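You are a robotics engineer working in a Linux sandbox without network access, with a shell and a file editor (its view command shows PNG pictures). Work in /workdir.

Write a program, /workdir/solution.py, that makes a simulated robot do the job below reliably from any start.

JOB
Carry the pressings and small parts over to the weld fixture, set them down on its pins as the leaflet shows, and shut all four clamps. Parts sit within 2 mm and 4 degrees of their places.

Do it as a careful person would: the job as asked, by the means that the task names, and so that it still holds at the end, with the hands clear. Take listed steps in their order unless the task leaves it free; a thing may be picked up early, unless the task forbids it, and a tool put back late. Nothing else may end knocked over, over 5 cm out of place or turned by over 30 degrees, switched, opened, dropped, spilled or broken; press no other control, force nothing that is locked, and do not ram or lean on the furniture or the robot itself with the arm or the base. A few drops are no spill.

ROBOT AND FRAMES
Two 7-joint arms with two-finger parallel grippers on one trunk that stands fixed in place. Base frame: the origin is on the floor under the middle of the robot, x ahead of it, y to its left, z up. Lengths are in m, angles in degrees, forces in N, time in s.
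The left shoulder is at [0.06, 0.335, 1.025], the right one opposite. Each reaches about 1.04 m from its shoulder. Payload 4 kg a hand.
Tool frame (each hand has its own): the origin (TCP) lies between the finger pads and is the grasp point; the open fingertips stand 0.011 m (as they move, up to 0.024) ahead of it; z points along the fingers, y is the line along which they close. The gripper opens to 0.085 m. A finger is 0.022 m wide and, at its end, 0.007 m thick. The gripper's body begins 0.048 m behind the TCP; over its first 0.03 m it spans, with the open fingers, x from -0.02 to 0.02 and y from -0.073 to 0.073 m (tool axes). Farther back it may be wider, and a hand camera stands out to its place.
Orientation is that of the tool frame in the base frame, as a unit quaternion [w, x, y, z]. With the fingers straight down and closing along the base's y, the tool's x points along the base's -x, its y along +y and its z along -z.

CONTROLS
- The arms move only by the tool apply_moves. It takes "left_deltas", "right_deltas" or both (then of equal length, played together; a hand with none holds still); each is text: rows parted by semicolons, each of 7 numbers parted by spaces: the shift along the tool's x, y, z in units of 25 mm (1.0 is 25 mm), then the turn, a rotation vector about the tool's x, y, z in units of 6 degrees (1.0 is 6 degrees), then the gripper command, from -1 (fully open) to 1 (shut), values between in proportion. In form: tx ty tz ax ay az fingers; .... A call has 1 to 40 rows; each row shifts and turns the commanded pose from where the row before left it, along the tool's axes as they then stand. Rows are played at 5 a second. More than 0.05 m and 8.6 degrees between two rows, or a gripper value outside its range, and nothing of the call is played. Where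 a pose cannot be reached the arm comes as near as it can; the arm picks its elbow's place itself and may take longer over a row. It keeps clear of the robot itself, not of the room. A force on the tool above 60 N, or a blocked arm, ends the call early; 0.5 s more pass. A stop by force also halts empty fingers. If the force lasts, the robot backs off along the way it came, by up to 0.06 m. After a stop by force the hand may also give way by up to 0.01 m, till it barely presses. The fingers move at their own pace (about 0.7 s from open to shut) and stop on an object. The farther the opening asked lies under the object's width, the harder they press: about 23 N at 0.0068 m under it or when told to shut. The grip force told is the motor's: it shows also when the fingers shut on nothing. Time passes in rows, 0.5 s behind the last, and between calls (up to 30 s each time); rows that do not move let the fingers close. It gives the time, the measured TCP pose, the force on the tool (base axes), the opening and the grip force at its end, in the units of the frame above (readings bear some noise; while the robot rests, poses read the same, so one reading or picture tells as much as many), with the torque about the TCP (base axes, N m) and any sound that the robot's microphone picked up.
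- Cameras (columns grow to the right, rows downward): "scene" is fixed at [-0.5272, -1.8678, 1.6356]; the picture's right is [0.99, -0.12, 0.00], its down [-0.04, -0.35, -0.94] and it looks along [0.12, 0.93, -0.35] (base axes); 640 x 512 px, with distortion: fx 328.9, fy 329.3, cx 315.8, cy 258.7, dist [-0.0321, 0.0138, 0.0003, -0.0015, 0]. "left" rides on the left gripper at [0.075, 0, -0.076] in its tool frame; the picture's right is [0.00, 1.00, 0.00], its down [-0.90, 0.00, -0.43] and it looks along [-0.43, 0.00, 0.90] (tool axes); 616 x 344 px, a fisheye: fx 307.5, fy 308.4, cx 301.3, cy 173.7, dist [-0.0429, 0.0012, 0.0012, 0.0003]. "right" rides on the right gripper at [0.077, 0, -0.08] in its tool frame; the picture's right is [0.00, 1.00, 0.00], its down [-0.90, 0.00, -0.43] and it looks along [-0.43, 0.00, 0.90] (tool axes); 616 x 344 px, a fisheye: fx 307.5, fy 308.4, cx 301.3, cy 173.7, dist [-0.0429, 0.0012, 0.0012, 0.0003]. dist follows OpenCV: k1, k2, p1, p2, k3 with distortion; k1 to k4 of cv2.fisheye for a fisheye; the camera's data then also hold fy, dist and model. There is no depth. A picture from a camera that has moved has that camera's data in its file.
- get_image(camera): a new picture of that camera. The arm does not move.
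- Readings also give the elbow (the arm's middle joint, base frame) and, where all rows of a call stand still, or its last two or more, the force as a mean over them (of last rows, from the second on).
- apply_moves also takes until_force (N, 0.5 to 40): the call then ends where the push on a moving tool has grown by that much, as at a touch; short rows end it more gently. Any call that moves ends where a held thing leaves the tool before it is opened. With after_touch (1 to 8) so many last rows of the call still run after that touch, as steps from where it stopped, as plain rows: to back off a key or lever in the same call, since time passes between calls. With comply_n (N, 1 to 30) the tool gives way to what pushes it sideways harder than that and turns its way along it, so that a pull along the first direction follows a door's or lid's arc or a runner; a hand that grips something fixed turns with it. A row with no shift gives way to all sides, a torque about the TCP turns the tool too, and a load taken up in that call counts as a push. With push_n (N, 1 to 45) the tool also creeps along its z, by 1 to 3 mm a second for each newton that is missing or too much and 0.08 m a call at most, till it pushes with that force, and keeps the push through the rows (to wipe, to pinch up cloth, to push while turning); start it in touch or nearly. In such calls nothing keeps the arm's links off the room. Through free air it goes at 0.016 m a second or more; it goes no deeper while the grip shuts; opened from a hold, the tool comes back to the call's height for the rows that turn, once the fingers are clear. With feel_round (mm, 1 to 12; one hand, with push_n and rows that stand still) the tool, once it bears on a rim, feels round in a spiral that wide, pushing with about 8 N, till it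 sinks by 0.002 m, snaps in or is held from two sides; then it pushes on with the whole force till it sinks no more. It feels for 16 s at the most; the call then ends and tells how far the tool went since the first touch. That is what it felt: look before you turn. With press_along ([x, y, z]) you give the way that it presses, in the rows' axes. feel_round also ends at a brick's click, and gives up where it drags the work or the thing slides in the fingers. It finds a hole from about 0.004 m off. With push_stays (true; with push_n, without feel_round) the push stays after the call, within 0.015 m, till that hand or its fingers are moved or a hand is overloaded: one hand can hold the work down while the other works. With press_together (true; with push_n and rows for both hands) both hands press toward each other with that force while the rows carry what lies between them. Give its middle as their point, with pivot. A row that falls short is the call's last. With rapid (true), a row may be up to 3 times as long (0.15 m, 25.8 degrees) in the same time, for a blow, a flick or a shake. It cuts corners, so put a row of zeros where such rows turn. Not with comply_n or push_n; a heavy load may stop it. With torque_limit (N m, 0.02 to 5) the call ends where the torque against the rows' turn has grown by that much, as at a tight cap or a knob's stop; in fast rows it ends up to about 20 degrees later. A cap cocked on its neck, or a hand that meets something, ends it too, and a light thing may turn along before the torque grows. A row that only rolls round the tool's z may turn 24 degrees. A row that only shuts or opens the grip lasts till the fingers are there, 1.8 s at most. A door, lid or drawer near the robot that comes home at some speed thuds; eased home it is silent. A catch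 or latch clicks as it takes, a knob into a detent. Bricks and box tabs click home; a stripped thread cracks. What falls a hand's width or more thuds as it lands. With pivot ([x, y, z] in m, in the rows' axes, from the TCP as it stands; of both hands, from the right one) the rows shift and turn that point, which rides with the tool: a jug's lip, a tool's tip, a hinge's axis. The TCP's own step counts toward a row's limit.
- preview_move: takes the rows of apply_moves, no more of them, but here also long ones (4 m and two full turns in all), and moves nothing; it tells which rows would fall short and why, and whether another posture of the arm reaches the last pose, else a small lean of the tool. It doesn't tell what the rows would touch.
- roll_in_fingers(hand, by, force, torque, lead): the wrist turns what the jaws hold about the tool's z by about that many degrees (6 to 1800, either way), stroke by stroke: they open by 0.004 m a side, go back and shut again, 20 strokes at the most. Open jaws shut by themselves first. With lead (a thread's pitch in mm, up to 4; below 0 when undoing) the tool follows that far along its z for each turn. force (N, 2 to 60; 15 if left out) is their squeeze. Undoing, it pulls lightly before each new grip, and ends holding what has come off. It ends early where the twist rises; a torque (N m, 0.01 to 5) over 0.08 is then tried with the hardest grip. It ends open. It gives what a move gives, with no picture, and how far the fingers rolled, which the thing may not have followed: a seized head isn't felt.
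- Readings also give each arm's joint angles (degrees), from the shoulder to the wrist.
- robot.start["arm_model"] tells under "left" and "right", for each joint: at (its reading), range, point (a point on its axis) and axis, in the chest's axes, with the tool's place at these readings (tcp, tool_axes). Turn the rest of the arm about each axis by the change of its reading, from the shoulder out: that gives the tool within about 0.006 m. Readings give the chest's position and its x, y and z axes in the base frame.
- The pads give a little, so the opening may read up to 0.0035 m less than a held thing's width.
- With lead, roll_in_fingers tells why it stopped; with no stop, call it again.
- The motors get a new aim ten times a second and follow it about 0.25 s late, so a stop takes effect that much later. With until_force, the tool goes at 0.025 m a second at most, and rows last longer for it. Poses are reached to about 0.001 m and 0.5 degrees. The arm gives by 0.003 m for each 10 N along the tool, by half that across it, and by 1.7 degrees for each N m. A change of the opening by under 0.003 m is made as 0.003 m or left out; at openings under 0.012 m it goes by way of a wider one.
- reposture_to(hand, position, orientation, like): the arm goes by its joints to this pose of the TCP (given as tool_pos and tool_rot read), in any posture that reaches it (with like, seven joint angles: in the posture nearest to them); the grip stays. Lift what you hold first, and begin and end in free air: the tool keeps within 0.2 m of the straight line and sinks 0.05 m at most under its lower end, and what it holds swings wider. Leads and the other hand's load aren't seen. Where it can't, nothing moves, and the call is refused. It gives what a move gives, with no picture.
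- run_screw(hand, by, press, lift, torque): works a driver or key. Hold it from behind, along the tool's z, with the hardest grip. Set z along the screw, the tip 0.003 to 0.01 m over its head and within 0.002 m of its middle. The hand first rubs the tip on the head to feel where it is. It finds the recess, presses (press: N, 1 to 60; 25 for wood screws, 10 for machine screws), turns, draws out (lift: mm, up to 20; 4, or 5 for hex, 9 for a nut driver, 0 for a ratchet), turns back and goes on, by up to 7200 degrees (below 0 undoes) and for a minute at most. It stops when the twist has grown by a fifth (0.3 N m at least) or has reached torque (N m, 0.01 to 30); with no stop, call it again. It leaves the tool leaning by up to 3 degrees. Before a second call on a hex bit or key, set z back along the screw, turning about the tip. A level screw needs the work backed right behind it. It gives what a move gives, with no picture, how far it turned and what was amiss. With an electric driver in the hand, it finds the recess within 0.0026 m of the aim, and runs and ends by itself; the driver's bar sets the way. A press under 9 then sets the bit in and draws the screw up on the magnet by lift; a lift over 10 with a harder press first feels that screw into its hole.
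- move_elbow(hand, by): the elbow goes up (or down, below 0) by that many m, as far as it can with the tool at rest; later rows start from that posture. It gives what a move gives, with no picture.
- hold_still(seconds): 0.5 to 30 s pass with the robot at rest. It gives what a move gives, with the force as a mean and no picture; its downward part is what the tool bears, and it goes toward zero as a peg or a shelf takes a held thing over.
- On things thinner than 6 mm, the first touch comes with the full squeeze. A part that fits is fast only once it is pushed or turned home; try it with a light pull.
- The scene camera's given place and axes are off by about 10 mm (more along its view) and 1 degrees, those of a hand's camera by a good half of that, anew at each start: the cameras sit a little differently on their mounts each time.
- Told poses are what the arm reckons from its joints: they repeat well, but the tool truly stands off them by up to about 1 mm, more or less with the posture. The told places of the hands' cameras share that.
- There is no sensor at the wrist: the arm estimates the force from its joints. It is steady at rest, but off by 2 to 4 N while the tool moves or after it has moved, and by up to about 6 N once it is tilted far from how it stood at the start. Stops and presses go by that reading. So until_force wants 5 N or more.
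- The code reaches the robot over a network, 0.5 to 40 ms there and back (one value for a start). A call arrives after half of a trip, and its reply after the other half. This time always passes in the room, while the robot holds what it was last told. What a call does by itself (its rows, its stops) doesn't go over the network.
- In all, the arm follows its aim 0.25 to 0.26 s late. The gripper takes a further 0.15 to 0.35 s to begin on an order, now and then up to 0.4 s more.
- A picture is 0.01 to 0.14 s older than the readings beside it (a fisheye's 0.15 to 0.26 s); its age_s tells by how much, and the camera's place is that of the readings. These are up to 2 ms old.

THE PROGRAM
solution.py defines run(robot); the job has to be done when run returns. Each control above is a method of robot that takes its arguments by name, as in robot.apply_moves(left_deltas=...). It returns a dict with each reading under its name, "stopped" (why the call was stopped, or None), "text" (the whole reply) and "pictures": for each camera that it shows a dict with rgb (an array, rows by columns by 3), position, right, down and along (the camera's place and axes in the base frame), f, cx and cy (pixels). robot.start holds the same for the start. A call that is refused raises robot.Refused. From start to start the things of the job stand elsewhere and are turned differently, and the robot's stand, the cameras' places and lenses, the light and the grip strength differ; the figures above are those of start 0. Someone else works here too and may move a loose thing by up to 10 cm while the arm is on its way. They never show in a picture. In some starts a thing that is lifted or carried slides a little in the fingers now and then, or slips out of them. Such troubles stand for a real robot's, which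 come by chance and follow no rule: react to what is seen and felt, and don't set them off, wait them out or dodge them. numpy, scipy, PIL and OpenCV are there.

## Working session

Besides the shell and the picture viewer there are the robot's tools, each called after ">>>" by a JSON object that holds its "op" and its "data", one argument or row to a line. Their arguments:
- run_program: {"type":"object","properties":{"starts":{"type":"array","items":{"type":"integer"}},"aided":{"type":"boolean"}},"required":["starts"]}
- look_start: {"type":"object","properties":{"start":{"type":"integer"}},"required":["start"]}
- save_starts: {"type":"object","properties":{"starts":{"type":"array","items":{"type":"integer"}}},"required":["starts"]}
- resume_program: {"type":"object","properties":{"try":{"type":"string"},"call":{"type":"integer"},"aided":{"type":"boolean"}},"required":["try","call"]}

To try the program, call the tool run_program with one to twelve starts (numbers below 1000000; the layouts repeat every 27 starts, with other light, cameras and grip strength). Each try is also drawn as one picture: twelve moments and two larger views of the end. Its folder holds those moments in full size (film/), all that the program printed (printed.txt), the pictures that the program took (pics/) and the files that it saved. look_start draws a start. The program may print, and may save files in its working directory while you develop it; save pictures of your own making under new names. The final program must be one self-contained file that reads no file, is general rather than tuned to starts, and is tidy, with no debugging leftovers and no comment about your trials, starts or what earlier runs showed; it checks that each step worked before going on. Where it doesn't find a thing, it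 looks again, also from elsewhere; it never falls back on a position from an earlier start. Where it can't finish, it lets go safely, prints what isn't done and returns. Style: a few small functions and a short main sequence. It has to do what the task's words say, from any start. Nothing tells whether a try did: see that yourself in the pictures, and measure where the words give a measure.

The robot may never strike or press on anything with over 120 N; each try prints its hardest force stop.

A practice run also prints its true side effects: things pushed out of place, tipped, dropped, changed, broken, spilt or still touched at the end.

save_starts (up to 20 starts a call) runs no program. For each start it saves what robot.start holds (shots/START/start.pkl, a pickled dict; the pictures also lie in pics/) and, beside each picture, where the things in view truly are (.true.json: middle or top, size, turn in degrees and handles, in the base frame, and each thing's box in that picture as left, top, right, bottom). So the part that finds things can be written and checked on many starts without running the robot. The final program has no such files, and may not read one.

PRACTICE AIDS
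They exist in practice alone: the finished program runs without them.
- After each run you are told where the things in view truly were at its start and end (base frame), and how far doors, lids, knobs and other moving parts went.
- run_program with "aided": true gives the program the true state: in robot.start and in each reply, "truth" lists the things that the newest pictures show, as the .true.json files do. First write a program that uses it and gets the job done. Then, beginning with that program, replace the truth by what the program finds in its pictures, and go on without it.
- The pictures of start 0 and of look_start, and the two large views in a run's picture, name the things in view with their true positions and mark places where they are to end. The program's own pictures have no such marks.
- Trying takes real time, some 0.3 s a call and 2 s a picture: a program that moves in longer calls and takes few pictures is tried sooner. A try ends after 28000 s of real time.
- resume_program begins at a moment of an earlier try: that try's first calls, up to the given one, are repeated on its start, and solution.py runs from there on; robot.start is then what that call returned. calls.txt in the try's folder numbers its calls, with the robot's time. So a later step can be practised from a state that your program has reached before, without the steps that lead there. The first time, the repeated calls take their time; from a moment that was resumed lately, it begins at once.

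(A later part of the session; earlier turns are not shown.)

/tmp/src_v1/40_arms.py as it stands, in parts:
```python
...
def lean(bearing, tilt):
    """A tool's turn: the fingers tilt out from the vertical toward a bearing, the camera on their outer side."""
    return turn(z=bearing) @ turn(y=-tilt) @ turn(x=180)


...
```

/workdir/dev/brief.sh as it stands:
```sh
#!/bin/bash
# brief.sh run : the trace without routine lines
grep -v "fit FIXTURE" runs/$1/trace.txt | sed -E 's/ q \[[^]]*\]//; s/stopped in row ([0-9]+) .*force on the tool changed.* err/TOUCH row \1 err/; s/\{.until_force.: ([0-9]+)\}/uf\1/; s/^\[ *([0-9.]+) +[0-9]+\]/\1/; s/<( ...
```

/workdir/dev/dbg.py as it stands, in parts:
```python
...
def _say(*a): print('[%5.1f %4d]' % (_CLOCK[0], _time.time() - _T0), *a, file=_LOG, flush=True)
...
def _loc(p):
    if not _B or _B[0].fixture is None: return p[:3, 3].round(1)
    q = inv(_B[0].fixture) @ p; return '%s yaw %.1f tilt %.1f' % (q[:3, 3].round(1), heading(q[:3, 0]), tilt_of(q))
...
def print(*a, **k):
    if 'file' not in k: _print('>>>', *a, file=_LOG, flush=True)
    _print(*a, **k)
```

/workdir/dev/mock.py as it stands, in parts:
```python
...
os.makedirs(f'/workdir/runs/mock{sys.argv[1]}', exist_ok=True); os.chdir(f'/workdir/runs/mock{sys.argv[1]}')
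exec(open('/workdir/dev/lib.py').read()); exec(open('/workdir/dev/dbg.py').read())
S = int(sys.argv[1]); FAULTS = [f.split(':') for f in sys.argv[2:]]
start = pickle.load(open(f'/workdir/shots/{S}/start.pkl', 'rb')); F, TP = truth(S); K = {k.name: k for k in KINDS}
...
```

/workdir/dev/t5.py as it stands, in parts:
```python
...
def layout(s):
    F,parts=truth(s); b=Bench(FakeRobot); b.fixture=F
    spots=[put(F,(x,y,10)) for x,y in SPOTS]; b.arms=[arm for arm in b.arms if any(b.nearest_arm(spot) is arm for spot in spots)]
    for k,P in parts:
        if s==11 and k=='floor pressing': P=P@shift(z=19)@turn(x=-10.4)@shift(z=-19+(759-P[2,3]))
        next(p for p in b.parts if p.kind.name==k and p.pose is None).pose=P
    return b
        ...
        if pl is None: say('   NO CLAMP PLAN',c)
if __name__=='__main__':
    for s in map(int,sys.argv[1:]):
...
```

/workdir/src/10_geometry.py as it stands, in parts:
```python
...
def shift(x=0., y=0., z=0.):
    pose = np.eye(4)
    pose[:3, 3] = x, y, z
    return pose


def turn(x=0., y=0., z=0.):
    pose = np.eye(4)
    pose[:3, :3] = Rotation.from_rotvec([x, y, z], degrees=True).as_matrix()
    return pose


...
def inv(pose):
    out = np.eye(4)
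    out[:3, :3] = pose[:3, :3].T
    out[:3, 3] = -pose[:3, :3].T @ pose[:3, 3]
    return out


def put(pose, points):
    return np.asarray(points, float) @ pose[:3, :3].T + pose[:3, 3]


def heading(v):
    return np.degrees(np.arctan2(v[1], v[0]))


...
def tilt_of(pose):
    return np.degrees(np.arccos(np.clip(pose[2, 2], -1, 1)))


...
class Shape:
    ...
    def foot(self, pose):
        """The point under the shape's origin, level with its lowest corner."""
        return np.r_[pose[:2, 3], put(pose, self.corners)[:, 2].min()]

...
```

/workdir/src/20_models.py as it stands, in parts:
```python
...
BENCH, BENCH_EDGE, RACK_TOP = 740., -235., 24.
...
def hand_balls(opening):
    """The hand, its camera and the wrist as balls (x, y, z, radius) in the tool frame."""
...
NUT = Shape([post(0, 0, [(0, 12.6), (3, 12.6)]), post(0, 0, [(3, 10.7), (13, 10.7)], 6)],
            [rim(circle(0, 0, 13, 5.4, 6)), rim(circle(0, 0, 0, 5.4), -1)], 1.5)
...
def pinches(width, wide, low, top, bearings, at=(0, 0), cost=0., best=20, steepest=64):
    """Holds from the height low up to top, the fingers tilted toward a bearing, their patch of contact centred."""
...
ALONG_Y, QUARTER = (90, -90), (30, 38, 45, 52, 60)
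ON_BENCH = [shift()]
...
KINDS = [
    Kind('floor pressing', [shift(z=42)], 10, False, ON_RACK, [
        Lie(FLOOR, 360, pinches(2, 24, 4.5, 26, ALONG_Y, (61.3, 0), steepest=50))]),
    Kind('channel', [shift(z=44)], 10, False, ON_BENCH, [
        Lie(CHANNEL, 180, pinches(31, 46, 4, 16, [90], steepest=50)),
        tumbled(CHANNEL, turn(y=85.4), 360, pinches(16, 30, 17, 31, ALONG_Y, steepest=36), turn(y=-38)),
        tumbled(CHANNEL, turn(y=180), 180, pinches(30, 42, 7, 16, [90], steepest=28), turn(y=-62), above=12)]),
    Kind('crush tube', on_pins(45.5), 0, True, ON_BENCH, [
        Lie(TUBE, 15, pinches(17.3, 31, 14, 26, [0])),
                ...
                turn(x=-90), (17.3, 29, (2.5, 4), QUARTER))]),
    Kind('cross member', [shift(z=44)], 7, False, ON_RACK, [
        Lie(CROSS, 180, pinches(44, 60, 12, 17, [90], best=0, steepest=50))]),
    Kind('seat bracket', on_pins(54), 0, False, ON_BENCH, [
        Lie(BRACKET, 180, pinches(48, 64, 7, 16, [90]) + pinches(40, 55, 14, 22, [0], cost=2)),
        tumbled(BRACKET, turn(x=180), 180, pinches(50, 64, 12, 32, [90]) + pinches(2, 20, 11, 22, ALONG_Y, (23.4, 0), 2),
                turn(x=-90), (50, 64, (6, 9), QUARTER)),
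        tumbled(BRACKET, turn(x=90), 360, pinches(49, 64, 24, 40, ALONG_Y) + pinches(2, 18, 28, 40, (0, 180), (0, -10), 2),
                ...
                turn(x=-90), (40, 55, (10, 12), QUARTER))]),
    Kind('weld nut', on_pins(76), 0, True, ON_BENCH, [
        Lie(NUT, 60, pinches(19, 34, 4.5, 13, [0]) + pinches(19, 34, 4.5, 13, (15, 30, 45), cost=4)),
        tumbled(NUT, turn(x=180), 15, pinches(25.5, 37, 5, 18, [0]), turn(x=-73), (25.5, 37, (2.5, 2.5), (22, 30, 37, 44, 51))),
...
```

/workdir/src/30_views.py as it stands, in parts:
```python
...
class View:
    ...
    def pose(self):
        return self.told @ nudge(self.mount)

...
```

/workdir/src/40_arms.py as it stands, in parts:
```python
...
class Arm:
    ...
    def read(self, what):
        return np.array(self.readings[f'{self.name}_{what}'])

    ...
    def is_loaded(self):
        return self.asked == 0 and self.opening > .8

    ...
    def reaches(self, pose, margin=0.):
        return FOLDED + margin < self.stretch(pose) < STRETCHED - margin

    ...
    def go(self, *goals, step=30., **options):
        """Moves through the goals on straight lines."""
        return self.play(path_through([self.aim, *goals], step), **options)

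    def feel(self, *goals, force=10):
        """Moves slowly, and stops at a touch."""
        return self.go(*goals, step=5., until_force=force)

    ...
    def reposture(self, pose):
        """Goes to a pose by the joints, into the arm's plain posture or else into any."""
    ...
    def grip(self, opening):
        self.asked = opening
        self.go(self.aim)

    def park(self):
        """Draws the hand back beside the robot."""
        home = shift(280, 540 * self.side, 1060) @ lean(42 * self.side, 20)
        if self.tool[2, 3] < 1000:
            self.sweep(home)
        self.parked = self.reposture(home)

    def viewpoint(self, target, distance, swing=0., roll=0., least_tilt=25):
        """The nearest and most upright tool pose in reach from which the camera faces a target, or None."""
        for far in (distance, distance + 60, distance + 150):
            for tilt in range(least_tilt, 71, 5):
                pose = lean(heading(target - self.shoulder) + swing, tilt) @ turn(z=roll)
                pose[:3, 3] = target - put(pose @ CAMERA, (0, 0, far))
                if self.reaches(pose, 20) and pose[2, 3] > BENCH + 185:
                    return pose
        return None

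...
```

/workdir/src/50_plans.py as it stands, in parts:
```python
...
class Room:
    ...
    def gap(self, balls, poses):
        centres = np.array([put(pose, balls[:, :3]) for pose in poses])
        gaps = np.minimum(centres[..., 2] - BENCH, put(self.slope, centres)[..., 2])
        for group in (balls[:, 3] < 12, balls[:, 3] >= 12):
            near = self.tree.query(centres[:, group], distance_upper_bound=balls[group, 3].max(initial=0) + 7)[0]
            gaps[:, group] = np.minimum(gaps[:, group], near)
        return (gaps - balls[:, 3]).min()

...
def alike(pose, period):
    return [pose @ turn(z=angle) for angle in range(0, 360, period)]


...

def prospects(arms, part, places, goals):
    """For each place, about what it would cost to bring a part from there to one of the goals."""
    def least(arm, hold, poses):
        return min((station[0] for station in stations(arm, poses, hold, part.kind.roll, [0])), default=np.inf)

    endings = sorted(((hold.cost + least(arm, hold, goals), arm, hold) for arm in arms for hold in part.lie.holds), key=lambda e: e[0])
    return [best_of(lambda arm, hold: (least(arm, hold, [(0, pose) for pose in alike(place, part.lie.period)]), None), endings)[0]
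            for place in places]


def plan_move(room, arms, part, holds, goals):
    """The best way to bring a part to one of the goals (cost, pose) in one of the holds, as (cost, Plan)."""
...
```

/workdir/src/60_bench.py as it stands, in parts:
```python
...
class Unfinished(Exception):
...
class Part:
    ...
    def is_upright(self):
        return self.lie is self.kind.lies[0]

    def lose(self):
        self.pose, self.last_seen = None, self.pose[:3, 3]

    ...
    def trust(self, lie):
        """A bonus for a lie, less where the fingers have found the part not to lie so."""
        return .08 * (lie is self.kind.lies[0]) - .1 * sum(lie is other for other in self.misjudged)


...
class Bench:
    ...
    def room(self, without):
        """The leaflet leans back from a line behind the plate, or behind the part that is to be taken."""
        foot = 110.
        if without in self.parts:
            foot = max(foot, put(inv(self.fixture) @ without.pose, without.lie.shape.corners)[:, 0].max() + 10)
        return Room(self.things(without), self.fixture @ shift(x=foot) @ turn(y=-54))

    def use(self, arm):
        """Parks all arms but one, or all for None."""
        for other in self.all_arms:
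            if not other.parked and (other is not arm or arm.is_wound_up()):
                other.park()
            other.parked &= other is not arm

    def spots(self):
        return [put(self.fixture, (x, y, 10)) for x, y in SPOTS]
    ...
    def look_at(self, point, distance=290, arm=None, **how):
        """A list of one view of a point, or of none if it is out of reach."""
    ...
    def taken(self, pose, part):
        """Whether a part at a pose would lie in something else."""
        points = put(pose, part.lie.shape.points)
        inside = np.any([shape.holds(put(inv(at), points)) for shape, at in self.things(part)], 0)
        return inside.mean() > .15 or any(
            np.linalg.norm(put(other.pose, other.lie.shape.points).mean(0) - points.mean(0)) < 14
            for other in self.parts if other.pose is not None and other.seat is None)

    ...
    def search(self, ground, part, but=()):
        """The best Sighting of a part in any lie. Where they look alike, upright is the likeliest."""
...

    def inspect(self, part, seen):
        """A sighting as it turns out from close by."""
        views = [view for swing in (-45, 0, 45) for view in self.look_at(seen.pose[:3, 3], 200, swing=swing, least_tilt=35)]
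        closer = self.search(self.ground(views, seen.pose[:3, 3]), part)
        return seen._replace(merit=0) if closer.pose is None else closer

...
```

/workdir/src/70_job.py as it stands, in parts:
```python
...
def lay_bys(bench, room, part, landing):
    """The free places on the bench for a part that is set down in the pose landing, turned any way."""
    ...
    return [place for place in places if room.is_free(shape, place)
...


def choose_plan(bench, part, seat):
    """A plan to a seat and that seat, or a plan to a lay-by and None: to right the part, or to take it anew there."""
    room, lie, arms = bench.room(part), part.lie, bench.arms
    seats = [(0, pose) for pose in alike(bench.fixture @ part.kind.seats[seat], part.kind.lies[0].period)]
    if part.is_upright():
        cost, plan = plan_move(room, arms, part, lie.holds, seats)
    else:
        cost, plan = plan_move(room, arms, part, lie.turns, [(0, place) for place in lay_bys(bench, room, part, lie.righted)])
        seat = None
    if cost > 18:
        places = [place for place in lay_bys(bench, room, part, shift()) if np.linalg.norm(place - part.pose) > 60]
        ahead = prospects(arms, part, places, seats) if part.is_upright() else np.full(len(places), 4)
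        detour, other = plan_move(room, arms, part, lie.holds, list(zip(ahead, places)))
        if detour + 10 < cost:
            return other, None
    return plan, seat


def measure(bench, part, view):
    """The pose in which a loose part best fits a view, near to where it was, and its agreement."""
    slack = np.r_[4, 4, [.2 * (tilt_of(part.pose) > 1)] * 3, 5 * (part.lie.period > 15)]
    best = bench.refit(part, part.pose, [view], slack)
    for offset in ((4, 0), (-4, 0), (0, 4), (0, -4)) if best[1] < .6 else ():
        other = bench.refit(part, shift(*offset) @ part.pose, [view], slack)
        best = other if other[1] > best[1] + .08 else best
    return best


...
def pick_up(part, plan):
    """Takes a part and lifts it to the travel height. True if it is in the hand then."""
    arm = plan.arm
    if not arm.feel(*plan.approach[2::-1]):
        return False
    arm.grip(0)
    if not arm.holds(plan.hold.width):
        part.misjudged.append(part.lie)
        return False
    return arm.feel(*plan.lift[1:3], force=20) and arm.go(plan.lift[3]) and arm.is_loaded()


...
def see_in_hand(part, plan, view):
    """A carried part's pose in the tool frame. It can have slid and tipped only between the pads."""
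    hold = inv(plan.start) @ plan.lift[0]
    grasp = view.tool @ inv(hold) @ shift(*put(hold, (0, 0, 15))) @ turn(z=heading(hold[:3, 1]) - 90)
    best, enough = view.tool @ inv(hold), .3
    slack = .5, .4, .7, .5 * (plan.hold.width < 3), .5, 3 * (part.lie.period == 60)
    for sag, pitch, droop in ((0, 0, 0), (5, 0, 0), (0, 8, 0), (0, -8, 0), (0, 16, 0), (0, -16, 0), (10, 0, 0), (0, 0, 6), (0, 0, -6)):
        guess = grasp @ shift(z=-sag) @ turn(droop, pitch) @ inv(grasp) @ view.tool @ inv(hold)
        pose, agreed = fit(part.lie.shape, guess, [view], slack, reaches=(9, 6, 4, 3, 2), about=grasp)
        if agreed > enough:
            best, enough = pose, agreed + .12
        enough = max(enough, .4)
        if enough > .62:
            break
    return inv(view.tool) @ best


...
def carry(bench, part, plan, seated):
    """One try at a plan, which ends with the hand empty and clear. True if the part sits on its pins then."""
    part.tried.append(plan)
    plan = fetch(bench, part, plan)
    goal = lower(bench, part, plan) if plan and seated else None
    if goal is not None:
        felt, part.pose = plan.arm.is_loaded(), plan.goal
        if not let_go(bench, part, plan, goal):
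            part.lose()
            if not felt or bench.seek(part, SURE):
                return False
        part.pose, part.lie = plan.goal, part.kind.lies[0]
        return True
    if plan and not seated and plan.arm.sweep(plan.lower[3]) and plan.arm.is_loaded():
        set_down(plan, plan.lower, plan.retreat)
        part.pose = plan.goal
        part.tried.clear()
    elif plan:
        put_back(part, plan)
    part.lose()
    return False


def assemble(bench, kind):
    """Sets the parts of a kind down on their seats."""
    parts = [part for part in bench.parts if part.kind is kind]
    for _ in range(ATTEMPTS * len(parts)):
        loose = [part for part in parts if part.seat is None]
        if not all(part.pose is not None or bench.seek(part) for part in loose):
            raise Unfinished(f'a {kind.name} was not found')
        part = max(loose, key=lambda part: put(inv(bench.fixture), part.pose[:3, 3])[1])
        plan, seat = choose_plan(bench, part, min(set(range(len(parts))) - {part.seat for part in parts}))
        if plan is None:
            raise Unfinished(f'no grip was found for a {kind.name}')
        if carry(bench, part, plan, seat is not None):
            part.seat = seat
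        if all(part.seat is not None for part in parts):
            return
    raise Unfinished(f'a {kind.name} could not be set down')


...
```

```bash
cd /workdir && python3 - <<'EOF'
def sub(path, old, new, count=1):
    s = open(path).read(); assert old in s, (path, old); open(path, 'w').write(s.replace(old, new, count))
sub('src/60_bench.py', "return .08 * (lie is self.kind.lies[0]) - .1 * sum(", "return .02 * (lie is self.kind.lies[0]) - .1 * sum(")
sub('src/60_bench.py', "self.look_at(seen.pose[:3, 3], 200, swing=swing, least_tilt=35)]", "self.look_at(seen.pose[:3, 3], swing=swing, least_tilt=45)]")
sub('src/20_models.py', "pinches(50, 64, 12, 32, [90]) + pinches(2, 20, 11, 22, ALONG_Y, (23.4, 0), 2),", "pinches(50, 64, 12, 32, [90]) + pinches(2, 20, 11, 22, ALONG_Y, (23.4, 0), 2)\n                + pinches(40, 55, 5, 22, (0, 180), (23.4, 0), 2),")
sub('src/70_job.py', '''    arm = plan.arm
    if arm.is_loaded():
        arm.feel(*(pose''', '''    arm = plan.arm
    arm.grip(arm.asked)
    if arm.is_loaded():
        arm.feel(*(pose''')
EOF
cat > dev/t11.py <<'EOF'
"""can a part that has fallen near its place be brought to its seat? (planning only)"""
src=open('/workdir/dev/t5.py').read(); exec(src[:src.index("if __name__")])
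NEXT={'channel':{1:0,2:1},'crush tube':{1:0},'seat bracket':{1:2,2:0,3:0},'weld nut':{1:2,2:0}}
PROB={'channel':[.7,.3,0],'crush tube':[.2,.8],'seat bracket':[.3,.5,.1,.1],'weld nut':[.4,.3,.3],'floor pressing':[1],'cross member':[1]}
def chain_of(b,p,k):
    log=[]
    for n in range(6):
        COSTS.clear(); pl,seat=choose_plan(b,p,k); L=[i for i,l in enumerate(p.kind.lies) if l is p.lie][0]; log.append('L%d:%s'%(L,'/'.join('%.0f'%c for c in COSTS)))
        if pl is None: return False,log
        if seat is not None: return True,log
        if tilt_of(pl.goal)>5:
            M=NEXT[p.kind.name][L]; p.lie=p.kind.lies[M]; h=heading(pl.goal[:3,0])
            p.pose=shift(*(p.kind.lies[L].shape.foot(pl.goal))[:2],BENCH)@turn(z=h+90*(p.kind.name=='seat bracket' and L==3))
        else: p.pose=pl.goal
    return False,log
rng=np.random.default_rng(int(sys.argv[1])); only=sys.argv[2]; N=0; bad=0
for s in map(int,sys.argv[3:]):
    b=layout(s); F=b.fixture
    for kind in KINDS:
        for k,p in enumerate(sorted([p for p in b.parts if p.kind is kind],key=lambda p:-(inv(F)@p.pose)[1,3])):
            home=p.pose
            if kind.rests is ON_BENCH and (only=='all' or only in kind.name):
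                for tries in range(50):
                    p.lie=kind.lies[rng.choice(len(kind.lies),p=PROB[kind.name])]
                    p.pose=shift(*home[:2,3]+rng.normal(size=2)*(15 if kind.name=='channel' else 35),BENCH)@turn(z=heading(home[:3,0])+(rng.normal()*10 if kind.name=='channel' else rng.uniform(0,360)))
                    pts=put(p.pose,p.lie.shape.skin); l=put(inv(F),pts)
                    if b.room(p).tree.query(pts,distance_upper_bound=3)[0].min()>2 and not b.taken(p.pose,p) and l[:,0].mean()>-230 and l[:,0].max()<185: break
                at=inv(F)@p.pose; ok,log=chain_of(b,p,k); N+=1; bad+=not ok
                if not ok or len(log)>3: print(s,kind.name,at[:2,3].round(),round(heading(at[:3,0])),'OK' if ok else 'FAIL',*log,flush=True)
            p.pose=F@kind.seats[k]; p.seat=k; p.lie=kind.lies[0]
print('cases',N,'failed',bad)
EOF
time (python3 dev/t11.py 1 all $(seq 0 13) > /tmp/a.txt 2>&1 &  python3 dev/t11.py 2 all $(seq 14 26) > /tmp/b.txt 2>&1; wait); cat /tmp/a.txt /tmp/b.txt
```

```text
Still running in the background as job /tmp/bash_jobs.1000/7f5f5c265d8a (pid 5138).
```

```bash
sleep 5; cat /tmp/a.txt /tmp/b.txt; ps aux | grep t11 | head -3
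```

```text
1 seat bracket [  61. -245.] 10 OK L1:inf/9 L1:0 L2:0 L0:5
2 seat bracket [125. 440.] -180 OK L1:inf/7 L1:13 L2:1 L0:7
3 seat bracket [ 16. 254.] 110 FAIL L2:inf/inf
3 seat bracket [ -93. -292.] -156 OK L1:0 L2:inf/4 L2:1 L0:5
3 weld nut [-202.  385.] 36 OK L1:4 L2:inf/6 L2:5 L0:1
4 channel [-167. -399.] 14 FAIL L0:inf/inf
4 seat bracket [-55. 306.] -176 OK L1:2 L2:inf/5 L2:0 L0:6
5 crush tube [-109. -106.] 114 FAIL L1:inf/inf
5 seat bracket [  66. -283.] -174 OK L1:inf/6 L1:1 L2:0 L0:6
6 crush tube [ -6. 172.] -150 FAIL L1:inf/inf
6 seat bracket [-18. 231.] -49 OK L2:inf/10 L2:inf/4 L2:0 L0:6
6 weld nut [-110.   96.] -164 FAIL L1:inf/inf
7 crush tube [-100.  327.] 122 FAIL L1:inf/inf
7 seat bracket [-48. 371.] -156 OK L1:inf/8 L1:2 L2:inf/5 L2:1 L0:5
7 weld nut [-92.  63.] 67 FAIL L1:inf/inf
Traceback (most recent call last):
  File "/workdir/dev/t11.py", line 20, in <module>
    for k,p in enumerate(sorted([p for p in b.parts if p.kind is kind],key=lambda p:-(inv(F)@p.pose)[1,3])):
                         ~~~~~~^^^^^^^^^^^^^^^^^^^^^^^^^^^^^^^^^^^^^^^^^^^^^^^^^^^^^^^^^^^^^^^^^^^^^^^^^^^
  File "/workdir/dev/t11.py", line 20, in <lambda>
    for k,p in enumerate(sorted([p for p in b.parts if p.kind is kind],key=lambda p:-(inv(F)@p.pose)[1,3])):
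                                                                                      ~~~~~~^~~~~~~
ValueError: matmul: Input operand 1 does not have enough dimensions (has 0, gufunc core with signature (n?,k),(k,m?)->(n?,m?) requires 1)
14 channel [-118. -283.] -115 FAIL L1:inf/inf
14 crush tube [-87. 143.] 159 FAIL L1:inf/inf
14 weld nut [ -38. -203.] -58 FAIL L2:inf/inf
15 seat bracket [ 59. 187.] -137 FAIL L2:inf/inf
16 seat bracket [ -64. -327.] 83 OK L1:1 L2:inf/4 L2:0 L0:5
16 weld nut [-142. -137.] 143 FAIL L2:inf/inf
17 seat bracket [ 49. 331.] -97 FAIL L1:1 L2:inf/5 L2:inf/5 L2:inf/5 L2:inf/5 L2:inf/5
17 seat bracket [ -52. -258.] 23 FAIL L1:inf/6 L1:0 L2:inf/4 L2:inf/4 L2:inf/4 L2:inf/4
18 seat bracket [ 58. 256.] -43 OK L1:inf/10 L1:inf/4 L1:1 L2:inf/4 L2:2 L0:5
18 seat bracket [  28. -235.] -115 OK L1:inf/13 L1:1 L2:0 L0:5
21 weld nut [-93.  53.] 18 FAIL L0:inf/inf
22 seat bracket [ -45. -232.] 66 OK L1:inf/4 L1:0 L2:inf/4 L2:0 L0:5
23 weld nut [-119.  -85.] 136 FAIL L1:inf/inf
24 seat bracket [  50. -182.] 162 FAIL L1:inf/inf
agent     5173  0.0  0.0   4320  2664 ?        S    06:14   0:00 grep t11
```

```bash
cd /workdir && pkill -f t11.py; python3 - <<'EOF'
def sub(path, old, new, count=1):
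    s = open(path).read(); assert old in s, (path, old); open(path, 'w').write(s.replace(old, new, count))
sub('src/50_plans.py', '''def prospects(arms, part, places, goals):
    """For each place, about what it would cost to bring a part from there to one of the goals."""''', '''def prospects(arms, part, holds, goals, places):
    """For each place, about what it would cost to bring a part from there to one of the goals."""''')
sub('src/50_plans.py', "for arm in arms for hold in part.lie.holds), key=lambda e: e[0])", "for arm in arms for hold in holds), key=lambda e: e[0])")
s=open('src/70_job.py').read(); a=s.index('def choose_plan'); b=s.index('def measure')
s=s[:a]+'''def choose_plan(bench, part, seat):
    """A plan to a seat and that seat, or a plan to a lay-by and None: to right the part, or to take it anew there."""
    room, lie, arms = bench.room(part), part.lie, bench.arms
    if part.is_upright():
        holds, goals = lie.holds, alike(bench.fixture @ part.kind.seats[seat], lie.period)
    else:
        holds, goals, seat = lie.turns, lay_bys(bench, room, part, lie.righted), None
    goals = [(0, goal) for goal in goals]
    cost, plan = plan_move(room, arms, part, holds, goals)
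    if cost > 18:
        places = [place for place in lay_bys(bench, room, part, shift()) if np.linalg.norm(place - part.pose) > 60]
        detour, other = plan_move(room, arms, part, lie.holds, list(zip(prospects(arms, part, holds, goals, places), places)))
        if detour + 10 < cost:
            return other, None
    return plan, seat


'''+s[b:]
open('src/70_job.py','w').write(s)
sub('dev/t11.py', " and not b.taken(p.pose,p)", "")
sub('dev/t11.py', "for tries in range(50):", "room=b.room(p)\n                for tries in range(50):")
sub('dev/t11.py', "b.room(p).tree", "room.tree")
sub('dev/t11.py', "    b=layout(s); F=b.fixture\n", "    b=layout(s); F=b.fixture; b.parts=[p for p in b.parts if p.pose is not None]\n")
EOF
time (timeout 550 python3 dev/t11.py 1 all $(seq 0 13) > /tmp/a.txt 2>&1 &  timeout 550 python3 dev/t11.py 2 all $(seq 14 26) > /tmp/b.txt 2>&1; wait); cat /tmp/a.txt /tmp/b.txt | grep -v " OK "
```

```text
cases 97 failed 0
14 channel [ -84. -310.] -88 FAIL L0:inf/inf
20 crush tube [-85. 236.] -122 FAIL L1:inf/inf
cases 91 failed 2
real	3m15.127s
user	6m7.409s
sys	0m0.634s
```

```bash
cd /workdir && python3 - <<'EOF'
def sub(path, old, new, count=1):
    s = open(path).read(); assert old in s, (path, old); open(path, 'w').write(s.replace(old, new, count))
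sub('src/70_job.py', '''            raise Unfinished(f'no grip was found for a {kind.name}')
        if carry(''', '''            part.lose()
        elif carry(''')
EOF
grep -v "fit FIXTURE" runs/015_start8/trace.txt | awk '{t=substr($0,2,6)+0} t>128 && t<232' | grep -vE "look_at|match|fit " | sed -E 's/ +/ /g; s/F \[[^]]*\]//; s/TRUE.*//' | cut -c1-200; for s in 4 17; do dev/brief.sh 015_start$s | grep -B12 "SEEK" | grep -E "look|PLAN|fit" | cut -c1-140; done
```

```text
[133.5 353] move sweep<park 29 err [-0.3 -0.9 2.9 -0.2 0.2 -0.1]  w 24.2 at [-433. 462. 317.] q [-101 -19 -37 119 -22 59 30] 
[136.4 357] reposture left park<use True [-54 -14 -6 119 -4 55 7]
[141.0 362] move sweep<close_in 19 err [-0.6 0.2 0.6 -0.1 -0.3 -0. ]  w 85.0 at [-189. -435. 199.] q [115 -47 108 100 22 54 62] 
[141.0 368] look #22 right close_in<fetch 
[143.8 370] move close_in<fetch 5 err [ 0.6 -0.8 1. 0.2 -0. 0.1]  w 46.4 at [-191. -434. 74.] q [120 -57 120 107 31 38 62] 
[143.8 374] look #23 right close_in<fetch 
[147.4 377] move pick_up<fetch 10 {'until_force': 10} err [ 0.2 0.5 -0.9 -0.3 0.2 -0.2]  w 46.4 at [-190. -435. 31.] q [122 -61 124 108 35 32 61] 
[149.0 379] move grip<pick_up 1 err [ 0.1 0.9 -0.8 -0.3 0.2 -0.2]  w 30.8 at [-190. -435. 31.] q [122 -61 124 108 35 32 61] 
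[151.3 384] move pick_up<fetch 9 {'until_force': 20} err [-0.9 0.4 -1.1 -0.3 0.2 -0.2]  w 30.8 at [-191. -436. 75.] q [120 -57 120 108 31 37 62] 
[152.8 387] move pick_up<fetch 5 err [-0.6 0. -1. -0.3 0.2 0. ]  w 30.8 at [-191. -435. 201.] q [114 -47 107 101 22 54 62] 
[157.3 394] move sweep<lower 16 FAIL REACH err [-47. -24.8 -27. -0.7 0.2 2.3]  w 30.8 at [-26. -60. 200.] q [175 -72 93 50 58 76 43] 
[158.1 397] move detour<sweep 2 FAIL REACH err [-26.2 -2.4 48.5 -0. -0.1 -0.2]  w 30.8 at [-26. -60. 205.] q [176 -72 93 50 57 77 43] 
[158.1 403] reposture right detour<sweep False [176 -72 93 50 57 77 43]
[158.1 409] reposture right detour<sweep False [176 -72 93 50 57 77 43]
[158.1 416] reposture right detour<sweep False [176 -72 93 50 57 77 43]
[158.9 417] move put_back<carry 1 err [-0.4 0.1 0.4 0.2 -0. 0. ]  w 30.8 at [-26. -60. 205.] q [176 -72 93 50 57 77 43] 
[162.2 423] move sweep<put_back 14 err [ 0.1 -0.9 -0.5 -0.2 0.1 -0.1]  w 30.8 at [-191. -434. 200.] q [114 -70 80 101 53 72 34] 
[169.7 433] move set_down<put_back 34 {'until_force': 10} err [ 0.9 -0.9 -1. -0.3 -0. -0.1]  w 30.8 at [-191. -434. 31.] q [115 -83 96 109 71 58 32] 
[170.8 436] move grip<set_down 1 err [ 0.9 -0.9 -0.9 -0.2 0. -0.1]  w 46.0 at [-191. -434. 31.] q [115 -83 96 109 71 58 32] 
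[172.8 437] move climb<set_down 7 err [ 1.9 -1.5 -1.5 -0.3 -0. 0. ]  w 46.0 at [-192. -433. 202.] q [114 -69 80 101 52 72 34] 
[172.8 437] SEEK channel
[177.1 442] move sweep<park 19 err [-2.4 -0. -2.5 0.3 0.2 0.3]  w 46.0 at [-438. -617. 321.] q [ 41 -35 45 121 39 72 -49] 
[179.2 445] reposture right park<use True [ 11 -22 37 120 22 59 -24]
[206.2 497] SOUGHT channel True CHANNEL [-191. -427.3 -0.1] yaw 160.0 tilt 0.0
[206.2 498] PLAN CHANNEL [-191. -427.3 -0.1] yaw 160.0 tilt 0.0 cost 9.6 right w 31 tilt 44 twist 100 74 to [ 0. 0. 44.] yaw 0.0 tilt 0.0 out [0. 0. 0.] [0. 0. 0.]
[210.1 500] move sweep<close_in 5 err [ 0.6 -0.1 -0. -0. -0.1 0.1]  w 85.0 at [-194. -435. 199.] q [-40 33 -14 102 -42 61 124] 
[210.1 503] look #29 right close_in<fetch 
[212.7 505] move close_in<fetch 5 err [-0. -0.1 0.4 0.1 0.1 0.3]  w 46.0 at [-193. -436. 73.] q [-41 48 -16 105 -46 47 137] 
[212.7 510] look #30 right close_in<fetch 
[216.3 514] move pick_up<fetch 10 {'until_force': 10} err [-0.3 0.8 -0.3 -0. -0.3 0. ]  w 46.0 at [-193. -436. 29.] q [-42 54 -17 105 -47 42 141] 
[217.9 516] move grip<pick_up 1 err [-0.2 0.8 -0.5 0. -0.3 -0.1]  w 30.8 at [-193. -437. 29.] q [-42 54 -17 105 -47 41 141] 
[220.2 520] move pick_up<fetch 9 {'until_force': 20} err [ 0.4 0.3 -0.1 0. -0.3 -0.1]  w 30.8 at [-193. -436. 74.] q [-41 48 -16 106 -46 46 137] 
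[221.7 523] move pick_up<fetch 5 err [-0.2 -0.2 -0.4 0.1 -0.4 -0. ]  w 30.8 at [-194. -436. 199.] q [-41 33 -15 101 -41 60 123] 
[225.7 529] move sweep<lower 17 err [-0.1 -0.6 1. -0. -0.3 -0.1]  w 30.8 at [ -1. -8. 198.] q [ 12 63 -13 38 -32 68 83] 
[225.7 534] look #31 right lower<carry 
[225.7 534] in hand [ -2. 2. 167.6] yaw 0.2 tilt 0.1 slid [-0.8 1.4 -1.1 0.3 -0. -0. ]
[227.9 537] move lower<carry 2 err [ 0.3 0.6 -1. -0.3 0.3 -0.1]  w 30.8 at [ 2. -12. 142.] q [ 11 66 -15 43 -33 62 88] 
[227.9 540] look #32 right lower<carry 
[227.9 540] in hand [ 1.2 -1.5 111.2] yaw -0.1 tilt 0.5 slid [-0.6 1.4 -1.1 0.4 -0. -0. ]
124.0 PLAN CHANNEL [-186. -368.1 -0.8] yaw -1.0 tilt 0.0 cost 5.7 left w 31 tilt 44 twist -45 -79 to [0. -0. 44.] yaw 180.0 tilt 0.0 out [0.
128.2 look #23 left close_in<fetch TRUE [-185.4 -368.5 7.2] yaw -92.0 tilt 0
128.2 fit CHANNEL refit<measure q 0.76 moved [-1. 1.6 0. 0. 0. -0.4] [-185. -369.7 -0.8] yaw 178.6 tilt 0.0 
130.9 look #24 left close_in<fetch TRUE [-185.4 -368.5 7.2] yaw -92.0 tilt 0
130.9 fit CHANNEL refit<measure q 0.61 moved [0.6 0. 0. 0. 0. 0.1] [-185.6 -369.7 -0.8] yaw 178.7 tilt 0.0 
104.2 PLAN CHANNEL [-172.7 -302.3 -0.7] yaw 172.1 tilt 0.0 cost 3.0 left w 31 tilt 20 twist -37 -65 to [0. 0. 44.] yaw 180.0 tilt 0.0 out [0
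107.8 look #19 left close_in<fetch TRUE [-174.8 -302.5 7.3] yaw -53.0 tilt 0
107.8 fit CHANNEL refit<measure q 0.63 moved [-0.2 -0.2 0. 0. 0. -0.1] [-172.5 -302.1 -0.7] yaw 172.0 tilt 0.0 
110.4 look #20 left close_in<fetch TRUE [-158.5 -209.9 7.3] yaw -53.0 tilt 0
110.4 fit CHANNEL refit<measure q 0.08 moved [0.8 0.2 0. 0. 0. -0.4] [-173.3 -302.2 -0.7] yaw 171.6 tilt 0.0 
110.4 fit CHANNEL refit<measure q 0.09 moved [-0. -0. 0. 0. 0. 0.5] [-169.6 -305. -0.7] yaw 172.6 tilt 0.0 
110.4 fit CHANNEL refit<measure q 0.09 moved [-2.4 0. 0. 0. 0. -0.2] [-172.9 -299.7 -0.7] yaw 171.9 tilt 0.0 
110.4 fit CHANNEL refit<measure q 0.09 moved [-0.7 -0. 0. 0. 0. 0.5] [-168.9 -299.4 -0.7] yaw 172.6 tilt 0.0 
110.4 fit CHANNEL refit<measure q 0.08 moved [-1.6 -0.1 0. 0. 0. -0.4] [-173.7 -305.1 -0.7] yaw 171.6 tilt 0.0 
```

```bash
cd /workdir && python3 - <<'EOF'
import re,glob,numpy as np,collections
for f in sorted(glob.glob('runs/015*/trace.txt')):
    prev=None; out=[]; last=''
    for l in open(f):
        m=re.search(r'(move|reposture) (.*?) .*\[([-\d ]+)\]\s*$',l)
        if not m: continue
        q=np.array(m[3].split(),int)
        if len(q)!=7: continue
        w=q[1]<-30 or (abs(q[[0,2,4]])>(110,140,140)).any()
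        if w and not prev: out.append('%s %s(after %s)'%(m[2],q[:3],last))
        prev=w; last=m[2]
    print(f[9:16],' | '.join(o for o in out if not o.startswith('sweep<park')), 'parks wound:',sum(o.startswith('sweep<park') for o in out))
EOF
grep -h "reposture" runs/015*/trace.txt | awk '{print $(NF>8?5:4), $6,$7}' | sed 's/\[.*//' | sort | uniq -c
```

```text
start1/  parks wound: 2
start12  parks wound: 1
start13  parks wound: 2
start14  parks wound: 2
start15  parks wound: 1
start17  parks wound: 0
start19  parks wound: 1
start20 sweep<raise_lever [ -94  -49 -115](after right) parks wound: 1
start4/ sweep<raise_lever [ -94  -49 -115](after right) parks wound: 0
start5/  parks wound: 1
start8/ sweep<close_in [115 -47 108](after left) parks wound: 0
start9/  parks wound: 1
      3 detour<sweep False 
     12 left park<use True
     82 park<use True 
     23 right park<use True
```

```bash
cd /workdir && python3 - <<'EOF'
def sub(path, old, new, count=1):
    s = open(path).read(); assert old in s, (path, old); open(path, 'w').write(s.replace(old, new, count))
sub('src/60_bench.py', '''                other.park()
            other.parked &= other is not arm
''', '''                other.park()
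        if arm is not None and arm.parked:
            arm.unpark()
''')
sub('src/40_arms.py', '''    def viewpoint(''', '''    def unpark(self):
        """Brings the hand out in front of its shoulder, by the joints, so that the arm keeps its plain posture."""
        self.parked = False
        self.reposture(shift(540, 335 * self.side, 1040) @ lean(0, 10))

    def viewpoint(''')
EOF
cat > dev/exp_drop.py <<'EOF'


# ---- experiment: drop each small part once, then let the program recover
_pick = pick_up; _rng = []
def pick_up(part, plan):
    ok = _pick(part, plan); arm = plan.arm
    if not _rng: _rng.append(np.random.default_rng(int(abs(plan.start[1, 3]) * 1000)))
    rng = _rng[0]
    if not ok or len(part.kind.lies) < 2 or hasattr(part, 'dropped'): return ok
    part.dropped = True; name = part.kind.name
    low = name == 'crush tube' or rng.random() < .3
    for _ in range(6):
        angle = rng.choice([-1, 1]) * rng.uniform(25, 45); side = rng.uniform(-20, 20)
        if name == 'channel': angle, side = angle / 4, rng.choice([-25, 25])
        goal = shift(z=-115 if low and name != 'channel' else -30) @ arm.aim @ turn(y=angle) @ turn(x=side)
        if arm.reaches(goal, 10) and _B[0].room(part).gap(hand_balls(85), [goal]) > 5: arm.go(goal); break
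    arm.grip(85.); arm.go(plan.lift[3]); _say('DROP', name, 'from', _loc(plan.start), 'low' if low else 'high')
    return False
_assemble = assemble
def assemble(bench, kind):
    try: _assemble(bench, kind)
    except Unfinished as e: print('GAVE UP', e)
EOF
dev/mk.sh dev/dbg.py dev/exp_drop.py; python3 dev/mock.py 3 2>&1 | tail -n 3
```

```text
06:19:56
MOCK 3 clock 271 bad [('weld nut', '[  0.1 -70.   76.3] yaw -7.0 tilt 0.0')] levers [0. 0. 0. 0.] unused faults []
```

```bash
cd /workdir && for s in 4 5 8 9 12 13 14 15 17 19 20; do dev/brief.sh 015_start$s | awk '/PLAN NUT/{on=1} /raise_lever/{on=0} on' | grep -E "PLAN|grip<pick|in hand|look.*(close_in|let_go)|fit NUT refit<measure" | python3 -c "
import sys,re
o=''
for l in sys.stdin:
    if 'PLAN' in l: o+='\n$s plan %s|'%re.search(r'yaw (\S+)',l)[1]
    elif 'grip<' in l: o+=' W%s'%re.search(r' w (\S+)',l)[1]
    elif 'in hand' in l: o+=' h%s'%l.split()[-1].strip(']')
    elif 'fit NUT' in l: o+=' f%.0f(%s)'%(float(re.search(r'yaw (\S+)',l)[1])%60,re.search(r' q (\S+)',l)[1])
    elif 'let_go' in l or 'TRUE' in l and o.endswith('|'): o+=' T'+','.join('%.0f'%((float(y)+90+30-45*($s==17))%60-30) for y in re.findall(r'yaw (\S+)',l))
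print(o,end='')"; done
```

```text
4 plan 29.1| T-27,-15 f26(0.85) f29(0.88) W22.0 h4. h4. T2,-15
4 plan 49.1| T2,-15 f45(0.84) f43(0.82) W22.0 h2.5 h1.5 T2,1
5 plan 50.3| T-8,-1 f49(0.69) f50(0.76) W22.1 h2.2 h1.7 T1
5 plan -2.1| T1,-1 f58(0.76) f60(0.49) f58(0.54) f57(0.19) f57(0.51) f55(0.44) W22.1 h-0.6 h-0.4 T1,-1
8 plan 25.6| T27 f25(0.78) f30(0.79) W21.8 h0.5 h2.3 h0.1 T-2
8 plan 8.7| T-2,6 f13(0.76) f13(0.87) W21.5 h-1.2 h1.3 h1.2 T-2,-9
9 plan 19.5| T22,-18 f27(0.80) f28(0.81) W21.8 h-2.1 h-4.5 h-1.9 T-5
9 plan 45.6| T-5,-18 f50(0.86) f46(0.76) W22.1 h-4.2 h-3.1 T-5,-1
12 plan -3.2| T4,-1 f54(0.80) f58(0.73) W22.0 h7.7 h8.8 T4,5
12 plan 4.8| T4,5 f6(0.86) f5(0.89) W22.0 h-2.4 h-2. T1,5
13 plan 31.3| T-30,-24 f38(0.81) f29(0.64) W22.0 h3.8 h4. T4,-24
13 plan 37.8| T4,-24 f32(0.84) f32(0.72) W22.0
13 plan 12.0| T4,8 f7(0.74) f11(0.69) W19.2 h-11.2 h-10.9 T4,-5
14 plan 7.1| T5,4 f12(0.81) f5(0.87) W22.1 h-1.3 h-1. T-1,4
14 plan 0.7| T-1,4 f1(0.91) f5(0.77) W22.1 h-1.6 h-1.4 T-1,-1
15 plan 36.3| T22,-24 f43(0.80) f38(0.79) W22.0 h-2.2 h-2.6 T22,0
15 plan 20.9| T22,0 f22(0.84) f22(0.85) f24(0.77) f22(0.85) f22(0.86) f22(0.92) W22.0 h-2.6 h-1.8 T2,0
17 plan 14.1| T13,24 f13(0.79) f13(0.79) W22.0 h0.2 h1.5 h0.8 T-1,24
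17 plan 20.8| T-1,24 f18(0.66) f17(0.76) W21.6 h3.8 h3.1 T-1,4
19 plan 15.5| T14,-12 f17(0.88) f14(0.83) W21.8 h-0.3 h-0.6 T0,-12
19 plan -10.4| T-12 f52(0.85) f50(0.78) W21.8 h0.7 h1.2 T0,-3
20 plan 9.6| T10,8 f9(0.81) f11(0.68) W22.0 h-0.9 h-0.2 T0,8
20 plan 9.3| T0,8 f6(0.83) f8(0.80) W22.0 h3.3 h3.7 T0,-3
```

```bash
cd /workdir && python3 - <<'EOF'
def sub(path, old, new, count=1):
    s = open(path).read(); assert old in s, (path, old); open(path, 'w').write(s.replace(old, new, count))
sub('src/20_models.py', "pinches(19, 34, 4.5, 13, [0]) + pinches(19, 34, 4.5, 13, (15, 30, 45), cost=4)", "pinches(19, 34, 4.5, 13, [30]) + pinches(19, 34, 4.5, 13, [0], cost=4)")
sub('src/70_job.py', ".5 * (plan.hold.width < 3), .5, 3 * (part.lie.period == 60)", ".5 * (plan.hold.width < 3), .5, 0")
EOF
dev/mk.sh dev/dbg.py dev/exp_drop.py; sed -i "s#exec(open('/workdir/dev/dbg.py').read())#exec(open('/workdir/dev/dbg.py').read()); exec(open('/workdir/dev/' + os.environ['EXP']).read() if 'EXP' in os.environ else '')#" dev/mock.py; (EXP=exp_drop.py python3 dev/mock.py 3 2>&1 | tail -n 3 & python3 dev/t5.py $(seq 0 7) $(seq 9 26) | grep -E "nut|NO"; wait)
```

```text
06:21:45
MOCK 3 clock 504 bad [('weld nut', '[ 0.  70.  76.3] yaw -113.9 tilt 0.0')] levers [0. 0. 0. 0.] unused faults []
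```

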